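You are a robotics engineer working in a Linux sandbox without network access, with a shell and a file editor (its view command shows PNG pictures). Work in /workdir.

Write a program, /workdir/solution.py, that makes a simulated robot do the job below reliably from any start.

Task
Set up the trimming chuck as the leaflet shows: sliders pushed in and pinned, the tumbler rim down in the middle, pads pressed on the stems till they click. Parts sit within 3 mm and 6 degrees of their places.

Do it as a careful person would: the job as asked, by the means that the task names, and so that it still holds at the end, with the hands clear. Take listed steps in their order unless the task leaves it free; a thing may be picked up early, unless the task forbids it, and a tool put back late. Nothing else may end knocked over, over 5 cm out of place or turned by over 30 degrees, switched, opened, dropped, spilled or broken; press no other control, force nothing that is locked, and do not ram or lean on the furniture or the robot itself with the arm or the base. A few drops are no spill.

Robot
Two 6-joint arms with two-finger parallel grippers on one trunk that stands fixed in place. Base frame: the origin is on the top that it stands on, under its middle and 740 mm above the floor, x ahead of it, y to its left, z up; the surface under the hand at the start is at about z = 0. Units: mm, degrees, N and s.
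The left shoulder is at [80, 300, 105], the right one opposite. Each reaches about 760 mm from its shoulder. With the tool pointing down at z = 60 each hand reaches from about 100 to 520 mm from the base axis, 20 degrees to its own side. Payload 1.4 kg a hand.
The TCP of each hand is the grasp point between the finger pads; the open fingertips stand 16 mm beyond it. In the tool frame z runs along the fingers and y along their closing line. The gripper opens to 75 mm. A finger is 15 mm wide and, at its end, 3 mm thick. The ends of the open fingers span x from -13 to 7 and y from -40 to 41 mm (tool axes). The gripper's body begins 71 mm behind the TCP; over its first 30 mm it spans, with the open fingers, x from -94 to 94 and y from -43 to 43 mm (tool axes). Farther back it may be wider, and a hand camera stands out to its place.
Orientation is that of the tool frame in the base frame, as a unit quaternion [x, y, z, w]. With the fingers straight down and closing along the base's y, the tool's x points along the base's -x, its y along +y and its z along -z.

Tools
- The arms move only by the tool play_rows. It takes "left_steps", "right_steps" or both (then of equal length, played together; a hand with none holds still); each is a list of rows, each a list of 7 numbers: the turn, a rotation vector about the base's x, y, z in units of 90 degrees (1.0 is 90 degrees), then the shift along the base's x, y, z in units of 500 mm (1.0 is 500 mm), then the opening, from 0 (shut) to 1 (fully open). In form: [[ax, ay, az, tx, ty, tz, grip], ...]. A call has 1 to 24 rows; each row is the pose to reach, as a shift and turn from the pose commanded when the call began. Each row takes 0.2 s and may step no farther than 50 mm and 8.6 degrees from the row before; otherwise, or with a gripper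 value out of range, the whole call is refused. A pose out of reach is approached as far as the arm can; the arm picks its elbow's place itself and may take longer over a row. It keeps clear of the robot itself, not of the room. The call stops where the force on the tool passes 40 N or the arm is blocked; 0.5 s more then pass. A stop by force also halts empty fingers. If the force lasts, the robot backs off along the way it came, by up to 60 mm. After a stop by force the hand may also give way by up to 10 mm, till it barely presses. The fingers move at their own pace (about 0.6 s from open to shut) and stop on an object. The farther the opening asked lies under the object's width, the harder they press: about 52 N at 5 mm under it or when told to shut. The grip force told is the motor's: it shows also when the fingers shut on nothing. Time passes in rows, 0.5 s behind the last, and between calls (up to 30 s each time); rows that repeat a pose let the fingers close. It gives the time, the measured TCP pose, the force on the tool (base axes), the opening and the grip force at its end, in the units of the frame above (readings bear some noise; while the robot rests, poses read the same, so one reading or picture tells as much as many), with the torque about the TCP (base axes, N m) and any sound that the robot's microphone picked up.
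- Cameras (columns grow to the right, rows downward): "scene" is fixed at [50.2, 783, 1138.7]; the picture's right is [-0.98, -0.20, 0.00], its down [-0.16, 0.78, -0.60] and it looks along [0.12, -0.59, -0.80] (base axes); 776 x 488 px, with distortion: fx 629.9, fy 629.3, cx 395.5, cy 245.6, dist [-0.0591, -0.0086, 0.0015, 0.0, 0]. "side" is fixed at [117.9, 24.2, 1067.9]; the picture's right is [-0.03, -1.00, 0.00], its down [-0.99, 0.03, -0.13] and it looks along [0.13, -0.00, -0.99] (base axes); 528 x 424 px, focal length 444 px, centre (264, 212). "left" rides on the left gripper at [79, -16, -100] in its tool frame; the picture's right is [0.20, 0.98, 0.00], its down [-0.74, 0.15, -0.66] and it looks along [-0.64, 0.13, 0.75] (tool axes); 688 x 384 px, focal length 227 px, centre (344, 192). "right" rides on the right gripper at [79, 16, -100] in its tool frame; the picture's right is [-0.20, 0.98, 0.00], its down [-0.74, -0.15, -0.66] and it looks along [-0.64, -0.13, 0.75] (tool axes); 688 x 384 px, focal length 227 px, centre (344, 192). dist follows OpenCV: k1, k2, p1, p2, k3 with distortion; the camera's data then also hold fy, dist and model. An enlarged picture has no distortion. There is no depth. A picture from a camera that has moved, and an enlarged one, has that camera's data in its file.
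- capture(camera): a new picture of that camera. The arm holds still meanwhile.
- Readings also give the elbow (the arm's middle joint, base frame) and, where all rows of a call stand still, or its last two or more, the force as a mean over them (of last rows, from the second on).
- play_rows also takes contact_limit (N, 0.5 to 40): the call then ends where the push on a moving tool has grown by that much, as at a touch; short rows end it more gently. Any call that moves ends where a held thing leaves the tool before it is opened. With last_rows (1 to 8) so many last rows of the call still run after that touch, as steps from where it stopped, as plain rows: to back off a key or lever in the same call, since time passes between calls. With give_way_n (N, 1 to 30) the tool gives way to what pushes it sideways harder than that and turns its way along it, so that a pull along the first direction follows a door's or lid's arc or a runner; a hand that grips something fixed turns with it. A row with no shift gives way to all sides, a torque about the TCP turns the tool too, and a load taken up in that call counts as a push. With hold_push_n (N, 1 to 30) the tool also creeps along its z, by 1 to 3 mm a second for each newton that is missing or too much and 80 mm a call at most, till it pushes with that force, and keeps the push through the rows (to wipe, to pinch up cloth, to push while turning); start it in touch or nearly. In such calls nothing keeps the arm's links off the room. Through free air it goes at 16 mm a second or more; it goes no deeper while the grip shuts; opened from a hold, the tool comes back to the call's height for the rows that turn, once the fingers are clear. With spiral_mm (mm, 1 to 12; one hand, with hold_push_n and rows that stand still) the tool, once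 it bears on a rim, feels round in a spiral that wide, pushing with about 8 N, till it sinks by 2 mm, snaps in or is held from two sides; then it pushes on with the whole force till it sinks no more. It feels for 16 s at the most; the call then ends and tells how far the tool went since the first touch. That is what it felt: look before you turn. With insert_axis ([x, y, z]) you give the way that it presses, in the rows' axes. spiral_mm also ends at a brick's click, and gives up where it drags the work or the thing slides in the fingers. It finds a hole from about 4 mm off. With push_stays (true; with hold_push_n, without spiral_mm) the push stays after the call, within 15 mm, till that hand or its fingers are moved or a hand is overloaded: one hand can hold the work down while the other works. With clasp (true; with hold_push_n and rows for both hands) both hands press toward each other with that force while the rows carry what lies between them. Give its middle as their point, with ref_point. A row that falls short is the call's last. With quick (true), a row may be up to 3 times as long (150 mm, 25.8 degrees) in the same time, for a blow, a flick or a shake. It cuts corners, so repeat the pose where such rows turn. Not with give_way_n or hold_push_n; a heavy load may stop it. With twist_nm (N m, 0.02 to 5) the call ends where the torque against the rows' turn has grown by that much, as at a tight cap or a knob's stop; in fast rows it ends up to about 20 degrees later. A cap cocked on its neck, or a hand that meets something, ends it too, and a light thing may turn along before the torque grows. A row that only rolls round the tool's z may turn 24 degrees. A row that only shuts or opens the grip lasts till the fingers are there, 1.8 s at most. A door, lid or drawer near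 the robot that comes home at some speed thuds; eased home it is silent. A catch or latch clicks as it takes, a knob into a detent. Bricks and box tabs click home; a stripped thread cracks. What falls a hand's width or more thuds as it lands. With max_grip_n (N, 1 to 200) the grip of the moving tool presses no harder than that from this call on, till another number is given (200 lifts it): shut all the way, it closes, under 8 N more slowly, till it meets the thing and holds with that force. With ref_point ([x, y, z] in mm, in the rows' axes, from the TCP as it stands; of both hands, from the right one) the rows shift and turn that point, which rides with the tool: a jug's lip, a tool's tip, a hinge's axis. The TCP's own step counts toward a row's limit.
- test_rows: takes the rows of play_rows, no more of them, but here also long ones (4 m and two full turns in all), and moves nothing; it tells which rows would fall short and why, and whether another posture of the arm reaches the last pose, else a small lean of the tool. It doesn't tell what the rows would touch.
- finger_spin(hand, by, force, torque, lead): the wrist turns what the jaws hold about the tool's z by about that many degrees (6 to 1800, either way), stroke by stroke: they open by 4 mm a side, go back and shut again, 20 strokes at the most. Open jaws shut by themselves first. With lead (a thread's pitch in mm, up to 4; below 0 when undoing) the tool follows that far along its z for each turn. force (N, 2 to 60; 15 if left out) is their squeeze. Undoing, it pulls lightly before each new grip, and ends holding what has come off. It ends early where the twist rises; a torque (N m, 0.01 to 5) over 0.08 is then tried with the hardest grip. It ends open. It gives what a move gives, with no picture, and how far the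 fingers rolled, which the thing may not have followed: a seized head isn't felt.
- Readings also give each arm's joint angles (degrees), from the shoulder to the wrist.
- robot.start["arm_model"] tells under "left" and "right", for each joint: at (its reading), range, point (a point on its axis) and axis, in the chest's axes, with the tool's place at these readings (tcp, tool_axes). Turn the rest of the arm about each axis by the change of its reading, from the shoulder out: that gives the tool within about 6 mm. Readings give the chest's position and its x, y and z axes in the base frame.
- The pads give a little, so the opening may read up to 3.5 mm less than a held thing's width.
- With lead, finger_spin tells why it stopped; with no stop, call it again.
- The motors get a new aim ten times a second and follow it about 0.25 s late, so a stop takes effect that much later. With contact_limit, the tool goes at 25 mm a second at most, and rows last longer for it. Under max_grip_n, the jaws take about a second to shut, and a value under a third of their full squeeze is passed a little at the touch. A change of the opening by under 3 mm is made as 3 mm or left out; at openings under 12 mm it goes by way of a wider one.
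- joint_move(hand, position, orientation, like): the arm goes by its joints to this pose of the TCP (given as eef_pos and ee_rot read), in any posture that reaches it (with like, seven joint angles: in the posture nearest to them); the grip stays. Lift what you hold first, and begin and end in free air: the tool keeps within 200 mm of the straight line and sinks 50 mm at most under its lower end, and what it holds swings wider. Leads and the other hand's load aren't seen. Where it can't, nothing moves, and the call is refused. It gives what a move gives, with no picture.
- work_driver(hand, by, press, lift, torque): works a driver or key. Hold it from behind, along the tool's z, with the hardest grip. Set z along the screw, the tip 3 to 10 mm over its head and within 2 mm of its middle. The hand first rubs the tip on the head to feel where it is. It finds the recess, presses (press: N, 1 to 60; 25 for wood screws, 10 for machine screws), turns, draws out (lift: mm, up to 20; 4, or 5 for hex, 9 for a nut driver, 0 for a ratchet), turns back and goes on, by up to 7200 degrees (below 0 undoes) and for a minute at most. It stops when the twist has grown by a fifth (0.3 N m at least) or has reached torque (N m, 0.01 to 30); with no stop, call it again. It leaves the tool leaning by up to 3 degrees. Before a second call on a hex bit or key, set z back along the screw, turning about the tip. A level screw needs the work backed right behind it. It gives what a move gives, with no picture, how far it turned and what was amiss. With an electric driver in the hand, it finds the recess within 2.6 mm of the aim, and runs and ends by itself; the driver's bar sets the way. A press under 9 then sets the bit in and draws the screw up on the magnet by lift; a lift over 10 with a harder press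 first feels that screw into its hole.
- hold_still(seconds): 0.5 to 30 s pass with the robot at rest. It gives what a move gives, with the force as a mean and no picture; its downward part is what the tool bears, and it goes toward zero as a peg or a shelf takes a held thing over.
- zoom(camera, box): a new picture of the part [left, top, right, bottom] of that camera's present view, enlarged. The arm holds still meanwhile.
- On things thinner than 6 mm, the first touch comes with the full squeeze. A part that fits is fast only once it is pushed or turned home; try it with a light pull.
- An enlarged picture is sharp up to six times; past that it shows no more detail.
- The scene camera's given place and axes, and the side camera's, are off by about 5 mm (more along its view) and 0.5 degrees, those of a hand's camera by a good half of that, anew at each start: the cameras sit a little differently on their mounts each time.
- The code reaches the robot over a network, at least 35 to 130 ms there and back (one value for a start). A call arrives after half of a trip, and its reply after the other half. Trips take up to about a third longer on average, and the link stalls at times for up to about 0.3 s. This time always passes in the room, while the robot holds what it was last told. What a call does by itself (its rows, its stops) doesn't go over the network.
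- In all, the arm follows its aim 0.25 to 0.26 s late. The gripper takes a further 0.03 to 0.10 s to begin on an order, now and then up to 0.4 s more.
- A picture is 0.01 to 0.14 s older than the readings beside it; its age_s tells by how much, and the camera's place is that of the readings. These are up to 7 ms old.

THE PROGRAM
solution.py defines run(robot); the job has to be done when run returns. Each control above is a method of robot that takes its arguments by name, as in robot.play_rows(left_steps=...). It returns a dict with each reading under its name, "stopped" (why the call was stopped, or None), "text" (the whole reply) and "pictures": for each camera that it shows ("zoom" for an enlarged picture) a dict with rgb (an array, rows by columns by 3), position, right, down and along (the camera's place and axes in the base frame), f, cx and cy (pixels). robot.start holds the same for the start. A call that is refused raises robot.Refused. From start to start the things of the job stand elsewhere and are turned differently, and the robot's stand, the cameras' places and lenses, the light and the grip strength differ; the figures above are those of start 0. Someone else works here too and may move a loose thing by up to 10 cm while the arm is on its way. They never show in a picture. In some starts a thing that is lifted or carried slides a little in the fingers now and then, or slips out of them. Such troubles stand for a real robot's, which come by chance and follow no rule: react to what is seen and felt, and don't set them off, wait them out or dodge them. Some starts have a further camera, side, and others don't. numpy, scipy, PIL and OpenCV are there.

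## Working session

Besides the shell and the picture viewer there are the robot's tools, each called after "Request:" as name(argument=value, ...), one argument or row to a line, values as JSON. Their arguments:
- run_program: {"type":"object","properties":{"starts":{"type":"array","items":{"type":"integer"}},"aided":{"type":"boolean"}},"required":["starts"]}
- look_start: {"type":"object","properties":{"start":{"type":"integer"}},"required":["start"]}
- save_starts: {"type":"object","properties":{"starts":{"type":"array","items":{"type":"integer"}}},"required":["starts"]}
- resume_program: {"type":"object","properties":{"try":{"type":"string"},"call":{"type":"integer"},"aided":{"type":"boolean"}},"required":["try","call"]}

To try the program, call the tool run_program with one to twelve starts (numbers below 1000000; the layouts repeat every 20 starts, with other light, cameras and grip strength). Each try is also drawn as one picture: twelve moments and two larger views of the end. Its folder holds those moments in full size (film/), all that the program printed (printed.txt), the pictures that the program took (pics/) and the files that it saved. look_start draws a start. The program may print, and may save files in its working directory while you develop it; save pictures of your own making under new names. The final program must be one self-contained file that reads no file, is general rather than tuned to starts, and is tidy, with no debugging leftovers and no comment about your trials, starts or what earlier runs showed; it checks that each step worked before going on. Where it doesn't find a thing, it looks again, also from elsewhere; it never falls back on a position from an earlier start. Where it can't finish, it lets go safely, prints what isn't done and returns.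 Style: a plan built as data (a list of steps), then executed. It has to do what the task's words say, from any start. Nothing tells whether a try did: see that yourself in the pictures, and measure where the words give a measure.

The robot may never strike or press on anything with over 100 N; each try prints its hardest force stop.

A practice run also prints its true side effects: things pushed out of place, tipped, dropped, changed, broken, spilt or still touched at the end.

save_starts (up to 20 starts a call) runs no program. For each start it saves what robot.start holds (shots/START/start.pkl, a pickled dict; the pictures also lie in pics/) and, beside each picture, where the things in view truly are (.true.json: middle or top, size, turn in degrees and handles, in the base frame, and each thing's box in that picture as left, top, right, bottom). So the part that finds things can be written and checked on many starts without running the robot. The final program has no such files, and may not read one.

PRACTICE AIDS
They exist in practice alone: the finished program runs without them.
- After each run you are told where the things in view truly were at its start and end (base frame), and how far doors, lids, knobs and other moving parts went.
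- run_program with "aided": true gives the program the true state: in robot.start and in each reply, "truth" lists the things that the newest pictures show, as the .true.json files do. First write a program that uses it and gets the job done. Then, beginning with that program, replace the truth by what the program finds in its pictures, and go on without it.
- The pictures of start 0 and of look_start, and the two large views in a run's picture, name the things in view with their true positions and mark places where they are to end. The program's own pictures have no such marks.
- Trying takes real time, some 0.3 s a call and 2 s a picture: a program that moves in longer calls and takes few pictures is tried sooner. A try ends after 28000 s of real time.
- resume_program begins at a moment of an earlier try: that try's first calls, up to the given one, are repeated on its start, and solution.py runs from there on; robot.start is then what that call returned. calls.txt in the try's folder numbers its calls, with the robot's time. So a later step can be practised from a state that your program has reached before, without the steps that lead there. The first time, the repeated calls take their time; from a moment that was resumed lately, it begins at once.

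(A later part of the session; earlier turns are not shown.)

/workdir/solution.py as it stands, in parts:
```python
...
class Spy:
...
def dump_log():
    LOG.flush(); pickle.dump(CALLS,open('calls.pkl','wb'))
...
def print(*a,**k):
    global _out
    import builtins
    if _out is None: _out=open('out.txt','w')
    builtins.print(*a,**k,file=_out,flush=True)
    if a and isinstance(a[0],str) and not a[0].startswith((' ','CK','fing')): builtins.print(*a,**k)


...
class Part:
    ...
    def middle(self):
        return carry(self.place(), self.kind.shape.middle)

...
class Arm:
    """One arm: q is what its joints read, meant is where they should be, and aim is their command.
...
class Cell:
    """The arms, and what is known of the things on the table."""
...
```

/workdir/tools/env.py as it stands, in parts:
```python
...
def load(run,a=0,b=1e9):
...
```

```bash
cd /workdir && cat build.sh; sed -n 60,100p runs/031_start105/calls.txt | cut -c1-140; cat src/c_xparts.py src/e_find.py
```

```text
#!/bin/bash
# build.sh EXP  -> dev solution with debug lines
cd /workdir; (cat src/a_geo.py; cat exp/dbg_head.py; cat $(ls src/*.py | grep -v a_geo); [ -n "$1" ] && cat exp/$1.py) > solution.py; python -c "import ast;ast.parse(open('solution.py').read())"
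60 99.1 s play_rows
61 101.1 s play_rows
62 101.3 s capture
63 101.4 s zoom
64 105.5 s play_rows
65 105.7 s capture
66 105.8 s zoom
67 107.2 s play_rows
68 109.3 s play_rows
69 109.4 s capture
70 109.6 s zoom
71 111.2 s play_rows
72 112.9 s play_rows
73 116.3 s play_rows
74 116.4 s capture
75 116.6 s zoom
76 119.5 s play_rows
77 119.6 s capture
78 119.8 s zoom
79 122.7 s play_rows
80 124.3 s play_rows
81 126.8 s play_rows
82 127.6 s play_rows
83 130.7 s play_rows
84 134.3 s play_rows
85 136.0 s play_rows
86 136.1 s capture
87 136.3 s zoom
88 138.4 s play_rows
89 140.2 s play_rows
90 140.4 s capture
91 140.5 s zoom
92 148.9 s play_rows
93 154.5 s play_rows
94 155.7 s play_rows
95 155.9 s capture
96 156.0 s zoom
97 160.0 s play_rows
98 162.2 s play_rows
99 162.4 s capture
100 162.6 s zoom


# ---------------------------------------------------------------- the parts
# Each part's origin is the middle of its foot, with z up as it sits in the chuck.

def slider_shape():
    def flange(z):
        return np.array([(-27, -13, z), (-24, -15, z), (27, -15, z), (27, 15, z), (-24, 15, z), (-27, 13, z)], float)

    deck, tower = box((-3.2, 27), (-11, 11), (3.8, 7.8)), box((-27, -3.2), (-11, 11), (3.8, 28))
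    edges = loop(flange(0)) + loop(flange(3.8))[:5] + list(zip(flange(0), flange(3.8))) + box_edges(tower)
    edges += [edge for edge in box_edges(deck) if edge[1][0] > 0]
    edges += loop(circle(3.8, 7.8, 12) + [PIN_HOLE, 0, 0])
    return Shape([np.vstack([flange(0), flange(3.8)]), deck, tower], edges, spacing=0.94)


def leanings(*tilts, spins=(0,)):
    """Rotations that tip a part by each tilt towards all sides."""
    return [about(Z, side) @ about(Y, tilt) @ about(Z, spin - side) for tilt in tilts for spin in spins
            for side in (range(0, 360, 15 if tilt > 60 else 45) if tilt % 180 else (0,))]


class Hold:
    """One way to take a part: the tool's pose in the part's frame, the width there, and how unwelcome it is.

    In an askew hold the part may turn as the fingers close, so it serves only to put the part down elsewhere."""

    def __init__(self, tool, width, cost, askew=False):
        self.tool, self.width, self.cost, self.askew = tool, width, cost, askew


def holds_at(point, width, spins=(0,), cost=0.0):
    """Holds that pinch a part at a point, leaning by all angles about the closing line, deep or at the fingertips.

    A part so thin that the fingers would meet the ground may be taken by their very ends."""
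    contacts = [((-1, 0, 7.5), 0), ((1, 0, 11.5), 1.5)] + [((3, 0, 13.3), 4)] * (width < 20)
    return [Hold(hand_pose(point, spin, lean) @ pose(None, -np.array(contact)), width, cost + extra + (lean / 30) ** 2)
            for spin in spins for lean in (*range(-170, 181, 10), -135, -55, -45, 45, 55, 135)
            for contact, extra in contacts]


def askew_holds(point, width):
    """Holds that pinch a square post over its corners."""
    return [Hold(hand_pose(point, spin, lean) @ pose(None, (-1, 0, -9.5)), width, 4 + (lean / 30) ** 2, askew=True)
            for spin in range(0, 360, 30) if spin % 90 for lean in range(-40, 41, 10)]


def holds_by_faces(point, width):
    """Holds that pinch a round part along its axis."""
    return [Hold(pose(about(X, side), point) @ pose(TOOL_DOWN, (-1, 0, 4)), width, 3.0) for side in (90, -90)]


class Kind:
    """What all parts of one sort share.

    tint: how surely a pixel has their colour, from the logarithms of red over green and green over blue.
    rests: the ways in which they may lie.  seats: their places in the chuck.  racked: their places in a rack.
    On the way to a seat they come down from rise, are guided over the last depth, and then slide inward.
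    pushes: the forces to try till they are home."""

    def __init__(self, name, shape, tint, rests, holds, seats, rise, depth, pushes,
                 slide=0.0, clicks=False, painted=None, racked=(), round=True, squeeze=200):
        self.name, self.shape, self.tint, self.rests, self.seats = name, shape, tint, rests, seats
        self.rise, self.depth, self.slide, self.pushes, self.clicks = rise, depth, slide, pushes, clicks
        self.painted, self.racked, self.round, self.squeeze = painted or shape, racked, round, squeeze
        self.spins = np.array([pose(about(Z, spin)) for spin in (YAWS if round else (0,))])
        self.skin = np.vstack([skin(block.corners[::1 if len(block.corners) < 20 else 2], 5) for block in shape.blocks])
        self.holds = [hold for hold in holds
                      if shape.gap(carry(hold.tool, np.vstack(on_both_fingers(FINGER_SKIN, hold.width)))).min() > -2.5]

    def way_out(self, seat):
        """The shift that frees a part from a seat."""
        return self.slide * self.seats[seat][:3, 0] if self.slide else self.depth * Z


def in_channels(radius, z):
    return [channel @ pose(None, (radius, 0, z)) for channel in CHANNELS]


STEM_HOLE, PIN_HOLE, SLIDER_HOME = -18.0, 15.0, 59.0
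PIN_HEAD = [(9, 15), (9, 31), (7, 33)]
PAD_PROFILE = [(14.85, 0), (16.85, 2), (16.85, 18), (14.85, 20)]
YAWS = range(0, 360, 15)

SLIDER = Kind("slider", slider_shape(), round=False,
              tint=lambda u, v: -0.4 - u - v,
              rests=leanings(0, 22, spins=YAWS) + [about(Z, yaw) @ about(axis, tilt) for yaw in YAWS for axis, tilt in
                                                   ((X, 99), (X, -99), (Y, -90), (Y, 146))],
              holds=holds_at((-15, 0, 22.5), 22, (0, 180)) + holds_at((-15.1, 0, 22), 23.8, (90, 270), 0.7)
              + askew_holds((-15, 0, 21), 32),
              seats=in_channels(SLIDER_HOME, CHANNEL_FLOOR), rise=20, depth=4.6, slide=33, pushes=(8, 8, 10, 12))
PIN = Kind("pin", turned_shape([[(2, 0), (3, 1), (3, 15)], PIN_HEAD], [(3, 1)] + PIN_HEAD),
           painted=turned_shape([PIN_HEAD], []),
           tint=lambda u, v: np.minimum(u - 0.33, (0.55 * u - v) * 1.5),
           rests=leanings(0, 25, 70, 90, 180), holds=holds_at((0, 0, 27.5), 18),
           racked=[pose(None, (x, 265, 12.8)) for x in (90, 35, -20)],
           seats=in_channels(SLIDER_HOME + PIN_HOLE, 28.8), rise=30, depth=15, pushes=(8, 13, 18))
STEM = Kind("stem", turned_shape([[(5, 0), (6, 1), (6, 48)], [(4, 48), (4, 59), (3, 60)]],
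                                 [(6, 1), (6, 48), (4, 48), (4, 59), (3, 60)]),
            tint=None, rests=leanings(0, 90), holds=holds_at((0, 0, 39), 12),
            racked=[pose(None, (x, -175, 11.9)) for x in (90, 40, -10)],
            seats=in_channels(SLIDER_HOME + STEM_HOLE, 43.7), rise=36, depth=20, pushes=(8, 13, 18))
TUMBLER = Kind("tumbler", turned_shape([[(28, 0), (21.2, 83), (19.3, 85)]], [(28, 0), (21.2, 83), (19.3, 85)], 1.5),
               tint=lambda u, v: np.minimum(np.minimum(u - 0.34, v - 0.6 * u), 0.8 - v),
               rests=leanings(0, 16, 95, 180), squeeze=18,
               holds=holds_at((0, 0, 68), 45.5) + holds_at((0, 0, 54), 47.5, cost=0.5),
               seats=[pose(None, (0, 0, PLATE_TOP))], rise=86, depth=36, pushes=(3, 5))
PAD = Kind("pad", turned_shape([PAD_PROFILE], [(4.5, 0)] + PAD_PROFILE),
           tint=lambda u, v: (v - 1.2 * u - 0.45) / 2,
           rests=leanings(0, 20, 40, 90, 140, 180), holds=holds_at((0, 0, 12.5), 33) + holds_by_faces((0, 0, 10), 20),
           seats=in_channels(SLIDER_HOME + STEM_HOLE, 91.7), rise=30, depth=12, pushes=(14, 20, 26, 32), clicks=True)
KINDS = [SLIDER, PIN, STEM, TUMBLER, PAD]


class Part:
    """One part: where it lies and the views that tell so, or which arm holds it and how."""

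    def __init__(self, kind, at, merit, views):
        self.kind, self.at, self.merit, self.views = kind, at, merit, views
        self.holder, self.in_hand, self.width, self.askew = None, None, None, False
        self.seat, self.clicked, self.facing = None, False, 0.0

    def place(self):
        return self.holder.tool() @ self.in_hand if self.holder else self.at

    def middle(self):
        return carry(self.place(), self.kind.shape.middle)

    def corners(self):
        return carry(self.place(), self.kind.shape.corners)

    def doubt(self):
        return 0.0 if self.seat is not None else 1.5 if self.merit > 0.72 else 5.0

    def skin_in_hand(self):
        return carry(self.in_hand, self.kind.skin)


# ---------------------------------------------------------------- finding the fixture, the leaflet, the fingers

def find_fixture(view):
    """Fits the fixture in a view whose camera is known only roughly, in the robot's frame."""
    poses = flat_poses(np.arange(180, 520, 12), np.arange(-280, 281, 12), np.arange(-60, 60, 12))
    match = functools.partial(shade_match, view, PLATE_SHADES)
    at = poses[match(poses).argmax()]
    at = climb(match, at, at[:3, 3], (3, 3, 5), (8, 8, 12))
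    fits = [fit_edges(FIXTURE, at @ channel, [view], belief(3, 8), [8, 6, 4, 3, 2]) for channel in CHANNELS]
    return max(fits, key=lambda fit: fit.count * fit.support)


def find_leaflet(views):
    def match(poses):
        return sum(shade_match(view, LEAFLET_SHADES, poses) for view in views)

    poses = flat_poses(np.arange(145, 290, 8), np.arange(-240, 241, 12), np.arange(-24, 25, 4))
    at = climb(match, poses[match(poses).argmax()], 200 * X, (0.01, 0.01, 3), (6, 8, 0.01))
    return fit_edges(LEAFLET, at, views, belief((0.05, 0.05, 2), (5, 5, 0.1)), [6, 4, 3, 2])


def find_fingers(views):
    """Fits the open fingers in views whose cameras stand where they are meant to, in the tool frame."""
    camera = views[0].camera
    across = np.arange(-10, 10.1, 0.7)
    poses = [pose(None, camera[:3, :3] @ shift) for shift in itertools.product(across, across, np.arange(-12, 13, 3))]
    at = poses[sum(edge_match(view, OPEN_FINGERS, poses) for view in views).argmax()]
    return fit_edges(OPEN_FINGERS, at, views, belief(0.3, 4), [7, 5, 3, 2], pivot=camera[:3, 3])


# ---------------------------------------------------------------- finding parts

GROUND = Shape([block.corners for block in TABLE.blocks + FIXTURE.blocks])
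WORK_AREA = np.array([[-300, -470], [230, 440]])


def colour_ratios(rgb):
    light = np.log(rgb + 4)
    return light[..., :2] - light[..., 1:]


def plate_colour(views):
    """The colour cast of a camera, from the grey plate."""
    points = PLATE_SHADES[0][PLATE_SHADES[1] == 1]
    seen = [sample(view.smooth(), view.project(points))[view.shows(points)] for view in views]
    return np.median(colour_ratios(np.vstack(seen)), 0)


def paint(kind, view):
    """For each pixel, from -1 where it hasn't a kind's colour to 1 where it has."""
    if kind.name not in view.layers:
        u, v = np.moveaxis(colour_ratios(view.smooth()) - view.cast, -1, 0)
        view.layers[kind.name] = np.clip(kind.tint(u, v) / 0.04, -1, 1) * (view.smooth().max(2) > 22)
    return view.layers[kind.name].astype(np.float32)


def open_pixels(view, distance):
    """Pixels where nothing known stands in front of something this far from the camera."""
    points = view.camera[:3, 3] + distance * view.rays(view.pixels()).reshape(-1, 3)
    return cv2.erode(view.shows(points, -1).reshape(view.height, view.width).astype(np.uint8), np.ones((3, 3)))


def colour_agreement(kind, at, view):
    """The share of a part's picture that has its colour, less the share of a band round it; and how much is in view."""
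    small = view.around(carry(at, kind.painted.middle), kind.painted.radius * 1.5, 64)
    free = open_pixels(small, distance_to(view, carry(at, kind.painted.middle)) - kind.painted.radius / 2) * small.valid
    whole = small.silhouette(kind.painted, at)
    others = [small.silhouette(shape, place) for shape, place, _ in view.screens if shape is kind.shape]
    inside, band = whole * free, (cv2.dilate(whole, np.ones((7, 7))) - whole) * free * (1 - np.max(others + [0 * whole], 0))
    colour = (paint(kind, small) + 1) / 2
    return ((colour * inside).sum() / (inside.sum() + 1) - (colour * band).sum() / (band.sum() + 20),
            inside.sum() / (whole.sum() + 1))


def height_over_ground(kind, at):
    return GROUND.gap(carry(at, kind.skin)).min()


def is_upright(at):
    return at[2, 2] > 0.9995


def distance_to(view, point):
    return np.linalg.norm(point - view.camera[:3, 3])


def refit(kind, at, views, prior=None, mm=3.0, pivot=None, expected=None):
    """Fits a part that lies within some mm of a guess. Without a prior, one that stands upright stays so, at its height."""
    if prior is None:
        prior = belief((0.2, 0.2, 8), (3, 3, 0.7)) if is_upright(at) else belief(8, 3)
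    middle, radius = carry(at, kind.shape.middle), kind.shape.radius + 12
    views = [view.behind(*view.screens, (FIXTURE, HERE, -1.0)) for view in views]
    scales = [view.f / distance_to(view, middle) for view in views]
    coarse = [view.around(middle, radius, int(4 * radius)) if scale > 2.5 else view for view, scale in zip(views, scales)]
    expected = at if expected is None else expected
    fit = fit_edges(kind.shape, at, coarse, prior, [max(3, mm * min(max(scales), 2)), 3, 2], pivot, expected)
    if max(scales) > 2.5:
        fit = fit_edges(kind.shape, fit.at, views, prior, [max(scales) * 0.7 + 2, 4, 3], pivot, expected)
    return fit


def merit(kind, fit, views):
    """How well some views bear out a fitted part: near 1 for a true one."""
    socketed = seat_entered(kind, fit.at) is not None or any(not differ(kind, fit.at, hole, 4, 8) for hole in kind.racked)
    afloat = 0 if socketed else max(0, abs(height_over_ground(kind, fit.at)) - 2) / 15
    if kind.tint is None:
        return fit.support - afloat
    agreements, shares = np.array([colour_agreement(kind, fit.at, view) for view in views]).T
    agreement = agreements @ shares / (shares.sum() + 1e-3)
    return (fit.support + agreement) / 2 * min(1, 0.4 + shares.max()) - afloat - 0.04 * (not is_upright(fit.at))


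def hole_side(at, view):
    """How surely an enlarged view shows that a pad's hole is in its foot (up to 1), or in its top (down to -1)."""
    sight = unit(view.camera[:3, 3] - carry(at, PAD.shape.middle)) @ at[:3, 2]
    rings = carry(at, [circle(radius, 20 * (sight > 0)) for radius in (3.2, 7, 10.8)])
    seen = view.shows(rings.reshape(-1, 3)).reshape(3, -1).all(0)
    if not seen.any() or view.f < 2 * distance_to(view, at[:3, 3]):
        return 0.0
    shades = np.log(sample(view.smooth(), view.project(rings[:, seen])).sum(-1) + 12)
    at_rim, on_face = abs(np.diff(shades, axis=0)).mean(1)
    holed = np.clip((at_rim - on_face - 0.09) / 0.06, -1, 1)
    return -np.sign(sight) * holed * seen.mean() * np.clip((abs(sight) - 0.15) / 0.25, 0, 1)


def guesses_for(kind, view, pixel, tries):
    """Some poses, all different, in which a part would cover a patch of its colour."""
    middle = kind.painted.middle
    rough = view.at_height(pixel, BOARD_TOP + middle[2])
    small = view.around(rough, kind.painted.radius * 2.4, 84)
    signal = paint(kind, small) * open_pixels(small, distance_to(view, rough) - kind.painted.radius) * small.valid
    floors = [0.0, BOARD_TOP] + [PLATE_TOP, CHANNEL_FLOOR] * bool(np.hypot(rough[0], rough[1]) < 150)
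    guesses = []
    for rest, floor in itertools.product(kind.rests, floors):
        height = floor - ((kind.shape.corners - middle) @ rest[2]).min()
        at = pose(rest, small.at_height(np.array([small.cx, small.cy]), height) - rest @ middle)
        stamp = small.silhouette(kind.painted, at)[18:-18, 18:-18].astype(np.float32)
        _, score, _, corner = cv2.minMaxLoc(cv2.matchTemplate(signal, stamp, cv2.TM_CCORR))
        place = small.at_height(np.array([small.cx, small.cy]) + corner - 18, height)
        guesses.append((score, pose(rest, place - rest @ middle)))
    guesses = [at for _, at in sorted(guesses, key=lambda guess: -guess[0])]
    guesses = [at for at in guesses[:40 * tries] if abs(height_over_ground(kind, at)) < (3 if is_upright(at) else 6)]
    chosen = [at for at in (*kind.racked, *kind.seats) if covers(kind, at, view, pixel)]
    chosen += [at for at in guesses if is_upright(at)][:1]
    for at in guesses:
        if len(chosen) <= tries and all(differ(kind, at, other, 5, 25) for other in chosen):
            chosen.append(at)
    return chosen


def best_fit(kind, guesses, views):
    """The pose, fitted from one of the guesses, that the views bear out best, and its merit."""
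    fits = [refit(kind, at, views) for at in guesses]
    return max([(fit.at, merit(kind, fit, views)) for fit in fits] + [(HERE, -1)], key=lambda found: found[1])


def offset(kind, a, b):
    """How far two poses of a part lie apart (mm, degrees); a round part's turn about its axis doesn't count."""
    distance = np.linalg.norm(carry(a, kind.shape.middle) - carry(b, kind.shape.middle))
    return distance, angle(a[:3, 2], b[:3, 2]) if kind.round else apart(a, b)[1]


def differ(kind, a, b, mm, degrees):
    distance, turned = offset(kind, a, b)
    return distance > mm or turned > degrees


def seat_entered(kind, at):
    """The seat that a part is in, wholly or in part, or None."""
    for seat, home in enumerate(kind.seats):
        way = kind.way_out(seat)
        share = np.clip((at - home)[:3, 3] @ way / (way @ way), 0, 0.8)
        if not differ(kind, at, shifted(home, share * way), 3, 8):
            return seat
    return None


def covers(kind, at, view, pixel):
    """Whether a pixel lies on or next to a part."""
    sight = carry(at, kind.painted.middle) - view.camera[:3, 3]
    return np.linalg.norm(np.cross(sight, unit(view.rays(pixel)))) < kind.painted.radius + 4


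def stem_guesses(view, count=4):
    """For the places where a picture shows two edges a stem's width apart: the poses that a stem might have there."""
    eye = view.camera[:3, 3]
    grid = np.array(list(itertools.product(*(np.arange(-240, 241, 3.0) + centre for centre in eye[:2]), (0,))))
    grid[:, 2] = ground_under(grid)
    grid = grid[view.shows(grid + 8 * Z, 6) & (np.linalg.norm(grid - eye, axis=1) < 290)]
    picture = np.log(cv2.GaussianBlur(view.smooth(), (0, 0), view.f / 300) + 20)
    found = []
    for axis in [Z] + [about(Z, yaw) @ X for yaw in np.arange(0, 180, 7.5)]:
        middles = grid + (6 + 24 * axis[2]) * Z
        across = np.cross(axis, middles - eye)
        across /= np.linalg.norm(across, axis=1, keepdims=True)
        stations = middles[:, None] + np.outer(np.linspace(-15, 15, 5), axis)
        shades = [sample(picture, view.project(stations + mm * across[:, None])) for mm in (-8, -4, 4, 8)] if len(grid) else []
        steps = [np.linalg.norm(outer - inner, axis=2) for outer, inner in zip(shades[::3], shades[1:3])]
        scores = np.min([step / (step + 0.3) for step in steps], 0).mean(1) if steps else np.zeros(0)
        found += [(scores[k], middles[k], axis) for k in np.argsort(-scores)[:12]]
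    places = []
    for _, middle, axis in sorted(found, key=lambda option: -option[0]):
        if len(places) < count and all(np.linalg.norm(middle - other) > 20 for other, _ in places):
            places.append((middle, axis))
    return [[pose(onto(Z, way), middle + (shift - 30) * way) for way in (axis, -axis) for shift in (-7, 0, 7, 14) if way[2] > -1]
            for middle, axis in places]


def patches(kind, view):
    """The middles of patches of a kind's colour that nothing known explains and that may be such a part."""
    coloured = (paint(kind, view) > 0).astype(np.uint8)
    for shape, at, _ in view.screens:
        if shape is kind.shape or shape.radius > 100:
            coloured &= 1 - cv2.dilate(view.silhouette(shape, at), np.ones((5, 5)))
    count, labels, stats, middles = cv2.connectedComponentsWithStats(cv2.morphologyEx(coloured, cv2.MORPH_OPEN, np.ones((3, 3))))
    found = []
    for k in np.argsort(-stats[1:, 4]) + 1:
        place = view.at_height(middles[k], BOARD_TOP + kind.painted.middle[2])
        depth = carry(inverse(view.camera), place)[2]
        size = stats[k, 4] / (view.f * kind.painted.radius / depth) ** 2
        within = (place[:2] > WORK_AREA[0]).all() and (place[:2] < WORK_AREA[1]).all()
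        if within and 0.35 < size < 12 and np.linalg.norm(place - view.camera[:3, 3]) < 400:
            found.append(middles[k])
    return found
```

```bash
cd /workdir && cat > exp/drop.py <<'E'
import json
_cfg=json.load(open('/workdir/drop.json'))
_st=dict(rng=None,part=None,left=None,count=0)
_swing=Cell.swing
def swing(self,arm,goal,rest):
    if _st['rng'] is None: _st['rng']=np.random.default_rng(int(abs(self.robot.start['left_eef_pos'][0]*1000+self.robot.start['right_eef_pos'][2]*77777+self.robot.start['left_ft_force'][2]*1313))+_cfg['seed'])
    rng=_st['rng']
    if arm.load and _st['count']<_cfg['most'] and rng.random()<_cfg['p'].get(arm.load.kind.name,0):
        _st['left']=rng.random()
    try: _swing(self,arm,goal,rest)
    finally: _st['left']=None
Cell.swing=swing
_send=Arm.send
def send(self,rows,options):
    if self.load and _st['left'] is not None:
        k=int(_st['left']*len(rows))+1; _st['left']=None; _st['count']+=1
        _send(self,rows[:k],options)
        print('DROP',self.load.kind.name,self.load.middle())
        g=self.grip; self.grip=min(75,self.opening+8); _send(self,[self.aim]*3,{}); self.grip=g; _send(self,[self.aim]*2,{})
        return 'the thing left the tool'
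    return _send(self,rows,options)
Arm.send=send
_run=run
def run(robot):
    try: _run(Spy(robot))
    finally: dump_log(); print('  cpu',time.process_time())
E
echo '{"seed":1,"most":2,"p":{"slider":0.15,"pin":0.2,"stem":0.25,"tumbler":0.3,"pad":0.3}}' > drop.json; ./build.sh drop
```

```text
(no output)
```

Request:
run_program(
  starts=[1,2,4,13,15],
)

```text
start 1: the program ran to its end; ended at 696 s after 466 calls; force stops 0; side effects: none; picture: runs/032_start1/film.png
truly, at the start (base frame, mm): jaw slider middle [488.0, 234.0, 26.0], turned -165.0 degrees; locking pin middle [445.0, 315.0, 30.0], turned -90.0 degrees; jaw stem middle [445.0, -125.0, 42.0], turned -90.0 degrees; jaw slider middle [360.0, 225.0, 26.0], turned 0.0 degrees; locking pin middle [390.0, 315.0, 30.0], turned -90.0 degrees; jaw stem middle [395.0, -125.0, 42.0], turned -90.0 degrees; jaw slider middle [244.0, 226.0, 26.0], turned 11.0 degrees; locking pin middle [335.0, 315.0, 30.0], turned -90.0 degrees; jaw stem middle [345.0, -125.0, 42.0], turned -90.0 degrees; upturned tumbler middle [175.0, -100.0, 43.0], turned 138.0 degrees; jaw pad middle [478.0, -255.0, 22.0], turned -180.0 degrees; jaw pad middle [315.0, -259.0, 22.0], turned -73.0 degrees; jaw pad middle [314.0, -205.0, 22.0], turned 90.0 degrees; chuck plate middle [355.0, 50.0, 28.0], turned -90.0 degrees; chuck board middle [355.0, 50.0, 14.0], turned -90.0 degrees; chuck leaflet middle [637.0, 82.0, 133.0], turned -91.0 degrees
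truly, at the end (base frame, mm): jaw slider middle [325.0, 101.0, 50.0], turned 120.0 degrees; locking pin middle [429.0, 50.0, 46.0], turned -81.0 degrees; jaw stem middle [334.0, 85.0, 74.0], turned -59.0 degrees; jaw slider middle [414.0, 50.0, 50.0], turned 0.0 degrees; locking pin middle [318.0, 114.0, 46.0], turned -16.0 degrees; jaw stem middle [396.0, 50.0, 74.0], turned -75.0 degrees; jaw slider middle [326.0, -1.0, 50.0], turned -120.0 degrees; locking pin middle [318.0, -14.0, 46.0], turned 150.0 degrees; jaw stem middle [335.0, 15.0, 74.0], turned -75.0 degrees; upturned tumbler middle [355.0, 51.0, 71.0], turned 151.0 degrees; jaw pad middle [334.0, 85.0, 102.0], turned -95.0 degrees; jaw pad middle [335.0, 15.0, 102.0], turned -17.0 degrees; jaw pad middle [396.0, 50.0, 102.0], turned 108.0 degrees; orange t-shirt middle [364.0, 632.0, 32.0], its own corners (two of the hem, then the upper outer ends) [[359.0, 711.0, 1.0], [369.0, 639.0, 1.0], [266.0, 582.0, 1.0], [441.0, 687.0, 1.0]], the middle of its top edge [342.0, 548.0, 5.0], 21% lying open; chuck plate middle [355.0, 50.0, 28.0], turned -90.0 degrees; chuck board middle [355.0, 50.0, 14.0], turned -90.0 degrees
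DROP slider [ 51.91  59.95 182.84]
Trouble with 'push slider 1 in': the left arm was stopped: the thing left the tool
The slider has slipped out of the left hand.
DROP pin [ 22.5  168.72 152.57]
Trouble with 'pin slider 1': the left arm was stopped: the thing left the tool
The pin has slipped out of the left hand.
The chuck is set up.

start 2: the program ran to its end; ended at 686 s after 454 calls; force stops 0; side effects: none; picture: runs/032_start2/film.png
truly, at the start (base frame, mm): jaw slider middle [448.0, 225.0, 26.0], turned 0.0 degrees; locking pin middle [488.0, 301.0, 29.0], turned -27.0 degrees; jaw stem middle [445.0, -125.0, 42.0], turned -90.0 degrees; jaw slider middle [360.0, 225.0, 26.0], turned 0.0 degrees; locking pin middle [390.0, 315.0, 30.0], turned -90.0 degrees; jaw stem middle [395.0, -125.0, 42.0], turned -90.0 degrees; jaw slider middle [272.0, 225.0, 26.0], turned 0.0 degrees; locking pin middle [335.0, 315.0, 30.0], turned -90.0 degrees; jaw stem middle [345.0, -125.0, 42.0], turned -90.0 degrees; upturned tumbler middle [260.0, -140.0, 55.0], turned -90.0 degrees; jaw pad middle [406.0, -192.0, 22.0], turned -161.0 degrees; jaw pad middle [341.0, -272.0, 16.0], turned 88.0 degrees; jaw pad middle [314.0, -205.0, 22.0], turned 90.0 degrees; chuck plate middle [355.0, 50.0, 28.0], turned -90.0 degrees; chuck board middle [355.0, 50.0, 14.0], turned -90.0 degrees; chuck leaflet middle [626.0, 85.0, 133.0], turned -86.0 degrees
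truly, at the end (base frame, mm): jaw slider middle [414.0, 50.0, 50.0], turned 0.0 degrees; locking pin middle [259.0, 199.0, 21.0], turned -130.0 degrees; jaw stem middle [445.0, -125.0, 42.0], turned -90.0 degrees; jaw slider middle [326.0, -2.0, 50.0], turned -120.0 degrees; locking pin middle [318.0, -14.0, 46.0], turned 127.0 degrees; jaw stem middle [395.0, -125.0, 42.0], turned -90.0 degrees; jaw slider middle [325.0, 103.0, 50.0], turned 120.0 degrees; locking pin middle [429.0, 50.0, 46.0], turned -99.0 degrees; jaw stem middle [345.0, -125.0, 42.0], turned -90.0 degrees; upturned tumbler middle [260.0, -140.0, 55.0], turned -90.0 degrees; jaw pad middle [406.0, -192.0, 22.0], turned -161.0 degrees; jaw pad middle [341.0, -272.0, 16.0], turned 88.0 degrees; jaw pad middle [314.0, -205.0, 22.0], turned 90.0 degrees; orange t-shirt middle [364.0, 632.0, 32.0], its own corners (two of the hem, then the upper outer ends) [[359.0, 711.0, 1.0], [369.0, 639.0, 1.0], [266.0, 582.0, 1.0], [441.0, 687.0, 1.0]], the middle of its top edge [342.0, 548.0, 5.0], 21% lying open; chuck plate middle [355.0, 50.0, 28.0], turned -90.0 degrees; chuck board middle [355.0, 50.0, 14.0], turned -90.0 degrees
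DROP slider [ 52.48  35.13 179.73]
Trouble with 'push slider 2 in': the left arm was stopped: the thing left the tool
The slider has slipped out of the left hand.
Trouble with 'pin slider 3': the pin didn't go home
Trouble with 'pin slider 3': the pin didn't go home
Trouble with 'pin slider 3': the pin didn't go home
Trouble with 'pin slider 3': the pin didn't go home
Trouble with 'pin slider 3': the pin didn't go home
Trouble with 'pin slider 3': the pin didn't go home
DROP pin [-23.61  12.53 134.29]
Trouble with 'pin slider 3': the right arm was stopped: the thing left the tool
The pin has slipped out of the right hand.
Not done: pin slider 3; set stem 1 in its slider; set stem 2 in its slider; set stem 3 in its slider; set the tumbler rim down in the middle; press pad 1 on till it clicks; press pad 2 on till it clicks; press pad 3 on till it clicks; check the chuck

start 4: the program ran to its end; ended at 639 s after 443 calls; force stops 0; side effects: none; picture: runs/032_start4/film.png
truly, at the start (base frame, mm): jaw slider middle [453.0, 232.0, 26.0], turned 111.0 degrees; locking pin middle [445.0, 315.0, 30.0], turned -90.0 degrees; jaw stem middle [445.0, -125.0, 42.0], turned -90.0 degrees; jaw slider middle [368.0, 262.0, 26.0], turned 76.0 degrees; locking pin middle [390.0, 315.0, 30.0], turned -90.0 degrees; jaw stem middle [395.0, -125.0, 42.0], turned -90.0 degrees; jaw slider middle [219.0, 242.0, 26.0], turned 126.0 degrees; locking pin middle [335.0, 315.0, 30.0], turned -90.0 degrees; jaw stem middle [345.0, -125.0, 42.0], turned -90.0 degrees; upturned tumbler middle [182.0, -137.0, 43.0], turned 89.0 degrees; jaw pad middle [450.0, -205.0, 22.0], turned 90.0 degrees; jaw pad middle [493.0, -271.0, 17.0], turned -155.0 degrees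; jaw pad middle [310.0, -236.0, 22.0], turned 14.0 degrees; chuck plate middle [355.0, 50.0, 28.0], turned -90.0 degrees; chuck leaflet middle [638.0, 164.0, 133.0], turned -91.0 degrees; chuck board middle [355.0, 50.0, 14.0], turned -90.0 degrees
truly, at the end (base frame, mm): jaw slider middle [414.0, 50.0, 50.0], turned 1.0 degrees; locking pin middle [318.0, 114.0, 46.0], turned -162.0 degrees; jaw stem middle [396.0, 50.0, 74.0], turned -76.0 degrees; jaw slider middle [326.0, -1.0, 50.0], turned -120.0 degrees; locking pin middle [429.0, 50.0, 46.0], turned -112.0 degrees; jaw stem middle [334.0, 85.0, 74.0], turned -60.0 degrees; jaw slider middle [325.0, 101.0, 50.0], turned 120.0 degrees; locking pin middle [318.0, -14.0, 46.0], turned 157.0 degrees; jaw stem middle [335.0, 15.0, 74.0], turned -75.0 degrees; upturned tumbler middle [354.0, 49.0, 71.0], turned 89.0 degrees; jaw pad middle [334.0, 85.0, 102.0], turned 167.0 degrees; jaw pad middle [396.0, 50.0, 102.0], turned -47.0 degrees; jaw pad middle [335.0, 15.0, 102.0], turned 58.0 degrees; chuck plate middle [355.0, 50.0, 28.0], turned -90.0 degrees; chuck board middle [355.0, 50.0, 14.0], turned -90.0 degrees
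DROP slider [-30.38  47.96 143.95]
Trouble with 'push slider 2 in': the left arm was stopped: the thing left the tool
The slider has slipped out of the left hand.
DROP slider [-39.03  98.58 146.52]
Trouble with 'push slider 3 in': the left arm was stopped: the thing left the tool
The slider has slipped out of the left hand.
The chuck is set up.

start 13: the program ran to its end; ended at 792 s after 502 calls; force stops 0; side effects: none; picture: runs/032_start13/film.png
truly, at the start (base frame, mm): jaw slider middle [398.0, 225.0, 26.0], turned 0.0 degrees; locking pin middle [395.0, 315.0, 30.0], turned -90.0 degrees; jaw stem middle [395.0, -125.0, 42.0], turned -90.0 degrees; jaw slider middle [305.0, 205.0, 26.0], turned -165.0 degrees; locking pin middle [340.0, 315.0, 30.0], turned -90.0 degrees; jaw stem middle [345.0, -125.0, 42.0], turned -90.0 degrees; jaw slider middle [138.0, 230.0, 14.0], turned 84.0 degrees; locking pin middle [285.0, 315.0, 30.0], turned -90.0 degrees; jaw stem middle [295.0, -125.0, 42.0], turned -90.0 degrees; upturned tumbler middle [210.0, -140.0, 55.0], turned -90.0 degrees; jaw pad middle [442.0, -236.0, 22.0], turned 19.0 degrees; jaw pad middle [332.0, -205.0, 22.0], turned 90.0 degrees; jaw pad middle [264.0, -205.0, 22.0], turned 90.0 degrees; chuck plate middle [305.0, 50.0, 28.0], turned -90.0 degrees; chuck board middle [305.0, 50.0, 14.0], turned -90.0 degrees; chuck leaflet middle [589.0, 34.0, 133.0], turned -89.0 degrees
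truly, at the end (base frame, mm): jaw slider middle [364.0, 50.0, 50.0], turned 0.0 degrees; locking pin middle [268.0, 114.0, 46.0], turned -152.0 degrees; jaw stem middle [345.0, 50.0, 74.0], turned -75.0 degrees; jaw slider middle [275.0, 101.0, 50.0], turned 120.0 degrees; locking pin middle [268.0, -15.0, 46.0], turned 140.0 degrees; jaw stem middle [284.0, 13.0, 74.0], turned -59.0 degrees; jaw slider middle [275.0, -2.0, 50.0], turned -120.0 degrees; locking pin middle [379.0, 50.0, 46.0], turned -91.0 degrees; jaw stem middle [284.0, 85.0, 74.0], turned -59.0 degrees; upturned tumbler middle [304.0, 49.0, 71.0], turned -75.0 degrees; jaw pad middle [284.0, 85.0, 102.0], turned 92.0 degrees; jaw pad middle [345.0, 50.0, 102.0], turned 106.0 degrees; jaw pad middle [284.0, 13.0, 102.0], turned 126.0 degrees; orange t-shirt middle [314.0, 632.0, 32.0], its own corners (two of the hem, then the upper outer ends) [[309.0, 711.0, 1.0], [319.0, 639.0, 1.0], [216.0, 582.0, 1.0], [391.0, 687.0, 1.0]], the middle of its top edge [292.0, 548.0, 5.0], 21% lying open; chuck plate middle [305.0, 50.0, 28.0], turned -90.0 degrees; chuck board middle [305.0, 50.0, 14.0], turned -90.0 degrees
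DROP slider [ -4.53   8.85 147.47]
Trouble with 'push slider 2 in': the left arm was stopped: the thing left the tool
The slider has slipped out of the left hand.
DROP pad [ -50.47 -232.14  146.11]
Trouble with 'press pad 1 on till it clicks': the right arm was stopped: the thing left the tool
The pad has slipped out of the right hand.
The chuck is set up.

start 15: the program ran to its end; ended at 799 s after 560 calls; force stops 0; side effects: none; picture: runs/032_start15/film.png
truly, at the start (base frame, mm): jaw slider middle [490.0, 204.0, 26.0], turned -5.0 degrees; locking pin middle [445.0, 265.0, 30.0], turned -90.0 degrees; jaw stem middle [445.0, -175.0, 42.0], turned -90.0 degrees; jaw slider middle [363.0, 204.0, 26.0], turned -105.0 degrees; locking pin middle [390.0, 265.0, 30.0], turned -90.0 degrees; jaw stem middle [395.0, -175.0, 42.0], turned -90.0 degrees; jaw slider middle [296.0, 173.0, 26.0], turned 16.0 degrees; locking pin middle [335.0, 265.0, 30.0], turned -90.0 degrees; jaw stem middle [345.0, -175.0, 42.0], turned -90.0 degrees; upturned tumbler middle [167.0, -172.0, 43.0], turned -133.0 degrees; jaw pad middle [450.0, -255.0, 22.0], turned 90.0 degrees; jaw pad middle [473.0, -306.0, 22.0], turned 174.0 degrees; jaw pad middle [314.0, -263.0, 22.0], turned 128.0 degrees; orange t-shirt middle [364.0, 582.0, 32.0], its own corners (two of the hem, then the upper outer ends) [[359.0, 661.0, 1.0], [369.0, 589.0, 1.0], [266.0, 532.0, 1.0], [441.0, 637.0, 1.0]], the middle of its top edge [342.0, 498.0, 5.0], 21% lying open; chuck plate middle [355.0, 0.0, 28.0], turned -90.0 degrees; chuck board middle [355.0, 0.0, 14.0], turned -90.0 degrees
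truly, at the end (base frame, mm): jaw slider middle [414.0, 0.0, 50.0], turned 0.0 degrees; locking pin middle [318.0, 64.0, 46.0], turned -152.0 degrees; jaw stem middle [334.0, 36.0, 74.0], turned -26.0 degrees; jaw slider middle [325.0, 51.0, 50.0], turned 120.0 degrees; locking pin middle [318.0, -64.0, 46.0], turned 137.0 degrees; jaw stem middle [334.0, -35.0, 74.0], turned -25.0 degrees; jaw slider middle [325.0, -51.0, 50.0], turned -120.0 degrees; locking pin middle [429.0, 0.0, 46.0], turned -96.0 degrees; jaw stem middle [357.0, -3.0, 39.0], turned -34.0 degrees; upturned tumbler middle [167.0, -172.0, 43.0], turned -133.0 degrees; jaw pad middle [450.0, -255.0, 22.0], turned 90.0 degrees; jaw pad middle [473.0, -306.0, 22.0], turned 174.0 degrees; jaw pad middle [314.0, -263.0, 22.0], turned 128.0 degrees; orange t-shirt middle [364.0, 582.0, 32.0], its own corners (two of the hem, then the upper outer ends) [[359.0, 661.0, 1.0], [369.0, 589.0, 1.0], [266.0, 532.0, 1.0], [441.0, 637.0, 1.0]], the middle of its top edge [342.0, 498.0, 5.0], 21% lying open; chuck plate middle [355.0, 0.0, 28.0], turned -90.0 degrees; chuck board middle [355.0, 0.0, 14.0], turned -90.0 degrees
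DROP slider [ 82.88   8.11 120.12]
Trouble with 'push slider 3 in': the left arm was stopped: the thing left the tool
The slider has slipped out of the left hand.
DROP stem [-20.65 -35.56 109.81]
Trouble with 'set stem 1 in its slider': the right arm was stopped: the thing left the tool
The stem has slipped out of the right hand.
Trouble with 'set stem 1 in its slider': the right arm was stopped: stopped in row 5 (right hand): the held thing left the tool; the commanded pose is now the measured one
The stem has slipped out of the right hand.
Trouble with 'set stem 3 in its slider': no hand can bring a stem to its place
Trouble with 'set stem 3 in its slider': no hand can bring a stem to its place
Trouble with 'set stem 3 in its slider': no hand can bring a stem to its place
Trouble with 'set stem 3 in its slider': no hand can bring a stem to its place
Trouble with 'set stem 3 in its slider': no hand can bring a stem to its place
Trouble with 'set stem 3 in its slider': no hand can bring a stem to its place
Trouble with 'set stem 3 in its slider': no hand can bring a stem to its place
Trouble with 'set stem 3 in its slider': no hand can bring a stem to its place
Trouble with 'set stem 3 in its slider': no hand can bring a stem to its place
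Trouble with 'set stem 3 in its slider': no hand can bring a stem to its place
Trouble with 'set stem 3 in its slider': no hand can bring a stem to its place
Trouble with 'set stem 3 in its slider': no hand can bring a stem to its place
Not done: set stem 3 in its slider; set the tumbler rim down in the middle; press pad 1 on till it clicks; press pad 2 on till it clicks; press pad 3 on till it clicks; check the chuck
```

```bash
cd /workdir && grep -v "approach\|   id " runs/032_start2/out.txt | sed -n 1,125p | cut -c1-150
```

```text
fingers 0.97 [-3.22  1.32  3.11]
fingers 0.96 [-0.82 -1.51  1.01]
  search [  40. -280.   24.] right 205 ['pad']
CK 34 look 9 t=52 cpu=13 MB 195
 take slider [  5.47 175.23  25.69] left to 2 cost 2.5 lean 0
   study slider [  5.58 174.99  25.19] tilt 0 merit 0.81 first 0.81 
   study slider [  5.82 174.95  24.99] tilt 0 merit 0.84 first 0.84 
   closed 21.3 54.1 [-0.54  0.   -0.47]
   regard 0.77 199 [-0.29  0.06 -0.65] [ 0.2  -0.04 -0.29] trim [ 0.3   0.33 -0.06]
 put slider 2 [-29.5 -51.1  35.8] tilt 0
   regard 0.73 189 [ 0.07 -0.02 -0.12] [ 0.02  0.03 -0.1 ] trim [-0.52 -0.89 -0.36]
     slid [-0.6  -0.12 -1.14]
     press 5.0 N short -1.4 [-1.2  -0.82 -1.45] [0.2, -1.1, 4.2] None
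     press 8.0 N short -2.7 [1.5  2.24 0.44] [-3.3, -4.5, 0.3] None
   regard 0.78 188 [ 0.35 -0.12 -0.48] [-0.28  0.17 -0.11] trim [ 0.1   0.18 -0.09]
   held at [-0.    0.17 -0.35]
   study slider [-29.23 -50.72  50.01] tilt 0 merit 0.82 first 0.82 seat 2 True [-0.48  0.14  0.21] 0.4
CK 64 look 15 t=100 cpu=18 MB 195
 take slider [ 93.15 175.43  25.88] left to 0 cost 2.7 lean 10
   study slider [ 93.15 175.43  25.88] tilt 0 merit 0.40 first 0.00 
CK 67 look 16 t=106 cpu=19 MB 195
 take slider [-82.9  175.03  25.69] left to 0 cost 2.8 lean 10
   study slider [-81.76 174.86  24.94] tilt 0 merit 0.79 first 0.79 
   gone slider [ 44.33 184.2   25.67]
   study slider [-81.49 174.69  24.83] tilt 0 merit 0.86 first 0.86 
   closed 21.3 54.0 [-1.04  0.    0.52]
DROP slider [ 52.48  35.13 179.73]
Trouble with 'push slider 2 in': the left arm was stopped: the thing left the tool
The slider has slipped out of the left hand.
 take slider [ -2.99 191.56  25.95] left to 0 cost 3.2 lean 10
   study slider [ -3.24 191.53  25.22] tilt 0 merit 0.81 first 0.81 
   study slider [ -2.94 191.52  24.96] tilt 0 merit 0.83 first 0.83 
   closed 21.1 53.6 [-0.21  0.   -0.08]
   regard 0.79 187 [-1.18  0.09 -0.78] [ 0.4  -0.02 -0.03] trim [0.37 0.61 0.84]
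 put slider 0 [59.   0.  35.8] tilt 0
   regard 0.78 186 [ 0.01  0.02 -0.01] [ 0.21 -0.1   0.07] trim [-1.12 -0.89 -0.7 ]
     slid [-0.04 -0.22  1.21]
     press 5.0 N short -1.4 [-1.41  0.11 -1.41] [2.2, -1.3, 4.5] None
     press 8.0 N short -4.0 [-4.01 -0.89  0.2 ] [4.8, 0.7, 2.1] None
   regard 0.64 139 [ 0.18  0.03 -0.13] [-0.21 -1.3  -0.2 ] trim [1.62 1.22 0.7 ]
   held at [ 0.6   0.42 -0.5 ]
   study slider [58.85  0.27 49.67] tilt 0 merit 0.77 first 0.77 seat 0 True [-0.15  0.3  -0.13] 0.3
CK 111 look 25 t=172 cpu=26 MB 196
 take slider [43.03 43.47 41.12] left to 1 cost 4.7 lean 0
   study slider [43.09 42.93 40.93] tilt 0 merit 0.91 first 0.91 
   study slider [43.18 42.77 41.11] tilt 0 merit 0.92 first 0.92 
   closed 22.9 53.7 [-0.43  0.   -0.27]
   regard 0.93 395 [ 1.61 -0.19 -0.09] [-0.7   0.04 -0.21] trim [-0.7  -0.13 -1.01]
 put slider 1 [-29.5  51.1  35.8] tilt 0
   regard 0.94 397 [-0.01 -0.01  0.04] [-0.05 -0.03 -0.04] trim [ 0.2   0.05 -0.19]
     slid [-0.07  1.09 -0.83]
     press 5.0 N short -1.3 [-0.07  1.   -1.33] [-1.5, 0.5, 3.8] None
     press 8.0 N short -2.8 [ 0.17 -3.17  0.64] [-3.9, 3.6, 1.8] None
   regard 0.80 291 [ 0.19 -0.05 -0.22] [-0.2  -0.04  0.15] trim [0.2  0.64 0.46]
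   held at [-0.37 -0.41 -0.24]
   study slider [-29.07  51.23  49.04] tilt 1 merit 0.82 first 0.82 seat 1 True [-0.21 -0.56 -0.76] 0.8
CK 141 look 31 t=217 cpu=29 MB 196
 take pin [ 35.37 265.68  29.16] left to 2 cost 4.0 lean 0
   study pin [ 34.59 265.1   29.02] tilt 0 merit 0.82 first 0.82 
   study pin [ 35.1  265.26  28.88] tilt 0 merit 0.83 first 0.83 
   closed 16.5 53.9 [-0.75  0.   -0.28]
   regard 0.85 109 [-0.67  0.08 -1.17] [-0.11  0.61 -0.  ] trim [-0.35 -0.34  0.19]
 put pin 2 [-37.   -64.09  28.8 ] tilt 0
   regard 0.89 112 [-0.29  0.03  0.22] [-0. -1.  0.] trim [-0.48 -0.37 -0.24]
     slid [ 0.13 -0.31  0.86]
     press 5.0 N short -1.0 [-0.96 -1.19 -0.96] [-0.4, 0.6, 2.6] None
     press 8.0 N short -1.8 [-0.3  -0.39 -1.76] [-2.3, 3.0, 5.8] None
   regard 0.96 80 [ 0.27 -0.05 -0.27] [ 0.04  0.54 -0.  ] trim [0.31 0.27 0.29]
   held at [0.18 0.16 0.15]
   study pin [-37.05 -64.14  45.73] tilt 0 merit 0.91 first 0.91 seat 2 True [-0.01 -0.03  0.43] 0.3
CK 170 look 37 t=262 cpu=33 MB 203
 take pin [-19.81 265.52  29.13] left to 0 cost 4.4 lean 10
   study pin [-19.76 265.    28.9 ] tilt 0 merit 0.89 first 0.89 
   study pin [-19.53 265.1   28.75] tilt 0 merit 0.90 first 0.90 
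   closed 16.5 54.2 [-0.89  0.   -0.23]
   regard 0.80 113 [-0.57  0.14 -0.31] [ 0.42 -0.13 -0.07] trim [0.44 1.02 0.51]
 put pin 0 [74.   0.  28.8] tilt 0
   regard 0.88 125 [ 0.05 -0.01 -0.06] [ 0.33 -0.13 -0.06] trim [-1.31 -1.96 -0.82]
     slid [ 0.15 -0.14  0.57]
     press 5.0 N short -1.4 [-0.32 -0.52 -1.45] [-4.3, 3.2, 1.5] None
     press 8.0 N short -1.7 [-0.5  -0.7  -1.66] [2.1, -1.3, 7.6] None
   regard 0.96 75 [ 0.19 -0.04 -0.27] [-0.03  0.31  0.01] trim [1.14 1.54 0.56]
   held at [-0.24 -0.07 -0.02]
   study pin [73.47 -0.08 45.47] tilt 0 merit 0.94 first 0.94 seat 0 True [-0.57 -0.19  0.17] 0.4
CK 196 look 43 t=298 cpu=36 MB 203
 take pin [132.68 251.29  28.17] left to 1 cost 4.4 lean 20
   study pin [133.42 250.86  28.17] tilt 0 merit 0.88 first 0.88 
   study pin [133.23 249.92  28.42] tilt 0 merit 0.89 first 0.89 
   closed 16.5 54.1 [-1.17  0.   -1.04]
   regard 0.86 117 [ 0.15  0.04 -0.62] [-0.32 -0.24  0.12] trim [-0.08  1.12 -0.14]
 put pin 1 [-37.    64.09  28.8 ] tilt 0
   regard 0.88 119 [ 0.12 -0.01 -0.12] [ 0.01  0.18 -0.01] trim [-0.84 -1.22 -0.19]
     slid [0.11 0.02 0.78]
     press 5.0 N short 0.6 [-0.38 -0.18  0.57] [1.2, -0.2, 3.8] None
     press 8.0 N short 0.3 [ 0.01 -0.1   0.26] [-0.7, 0.9, 6.3] None
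   regard 0.97 84 [ 0.24 -0.07 -0.29] [ 0.09  0.03 -0.03] trim [0.31 0.21 0.18]
   held at [-0.07  0.1   1.65]
     press 13.0 N short 0.2 [-0.78  0.4   0.15] [-2.4, -0.6, 11.0] None
   regard 0.98 86 [ 0.04 -0.02 -0.06] [ 0.1  -0.03 -0.04] trim [-0.2   0.01  0.05]
   held at [-0.04  0.14  1.7 ]
     press 18.0 N short -0.5 [-1.47  1.   -0.5 ] [0.7, -0.4, 16.7] None
   regard 0.99 87 [ 0.02 -0.01 -0.03] [ 0.06 -0.02 -0.02] trim [0.02 0.31 0.1 ]
   held at [0.04 0.21 1.67]
Trouble with 'pin slider 3': the pin didn't go home
   regard 0.83 113 [-0.12  0.05  0.22] [-0.03  0.1   0.01] trim [-0.29 -0.07  0.38]
 put pin 1 [-37.    64.09  28.8 ] tilt 0
   regard 0.80 109 [-0.03  0.01  0.06] [ 0.06  0.07 -0.02] trim [-0.01 -0.1  -0.1 ]
     slid [-0.27  0.26  1.14]
     press 5.0 N short 0.7 [-0.67 -0.24  0.73] [-0.6, -0.5, 3.4] None
     press 8.0 N short 0.3 [-0.09  0.3   0.32] [-0.5, 0.4, 6.3] None
   regard 0.99 87 [ 0.19 -0.06 -0.32] [-0.03 -0.26  0.01] trim [-0.09  0.88  0.16]
   held at [ 0.37 -0.41  1.8 ]
     press 13.0 N short 0.3 [-0.58  0.7   0.29] [-0.4, -0.5, 13.0] None
   regard 0.99 87 [ 0.05 -0.01 -0.06] [-0.   -0.01  0.  ] trim [ 0.31 -0.5  -0.1 ]
   held at [ 0.48 -0.4   1.86]
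     press 18.0 N short -0.2 [-1.07  1.2  -0.24] [-0.5, 1.0, 15.8] None
   regard 0.99 87 [-0.   -0.    0.01] [ 0.01 -0.01 -0.  ] trim [0.   0.12 0.03]
   held at [ 0.5  -0.38  1.82]
Trouble with 'pin slider 3': the pin didn't go home
   regard 0.85 116 [-0.27  0.08  0.42] [-0.03  0.03  0.01] trim [ 0.24  0.68 -0.38]
 put pin 1 [-37.    64.09  28.8 ] tilt 0
   regard 0.86 118 [-0.08  0.04  0.12] [-0.02  0.03  0.01] trim [-0.81 -0.78  0.07]
     slid [0.39 0.18 0.68]
     press 5.0 N short 0.4 [-0.01  0.29  0.38] [-0.3, 0.1, 4.2] None
     press 8.0 N short -0.1 [-0.3   0.1  -0.13] [-1.2, 0.4, 5.6] None
```

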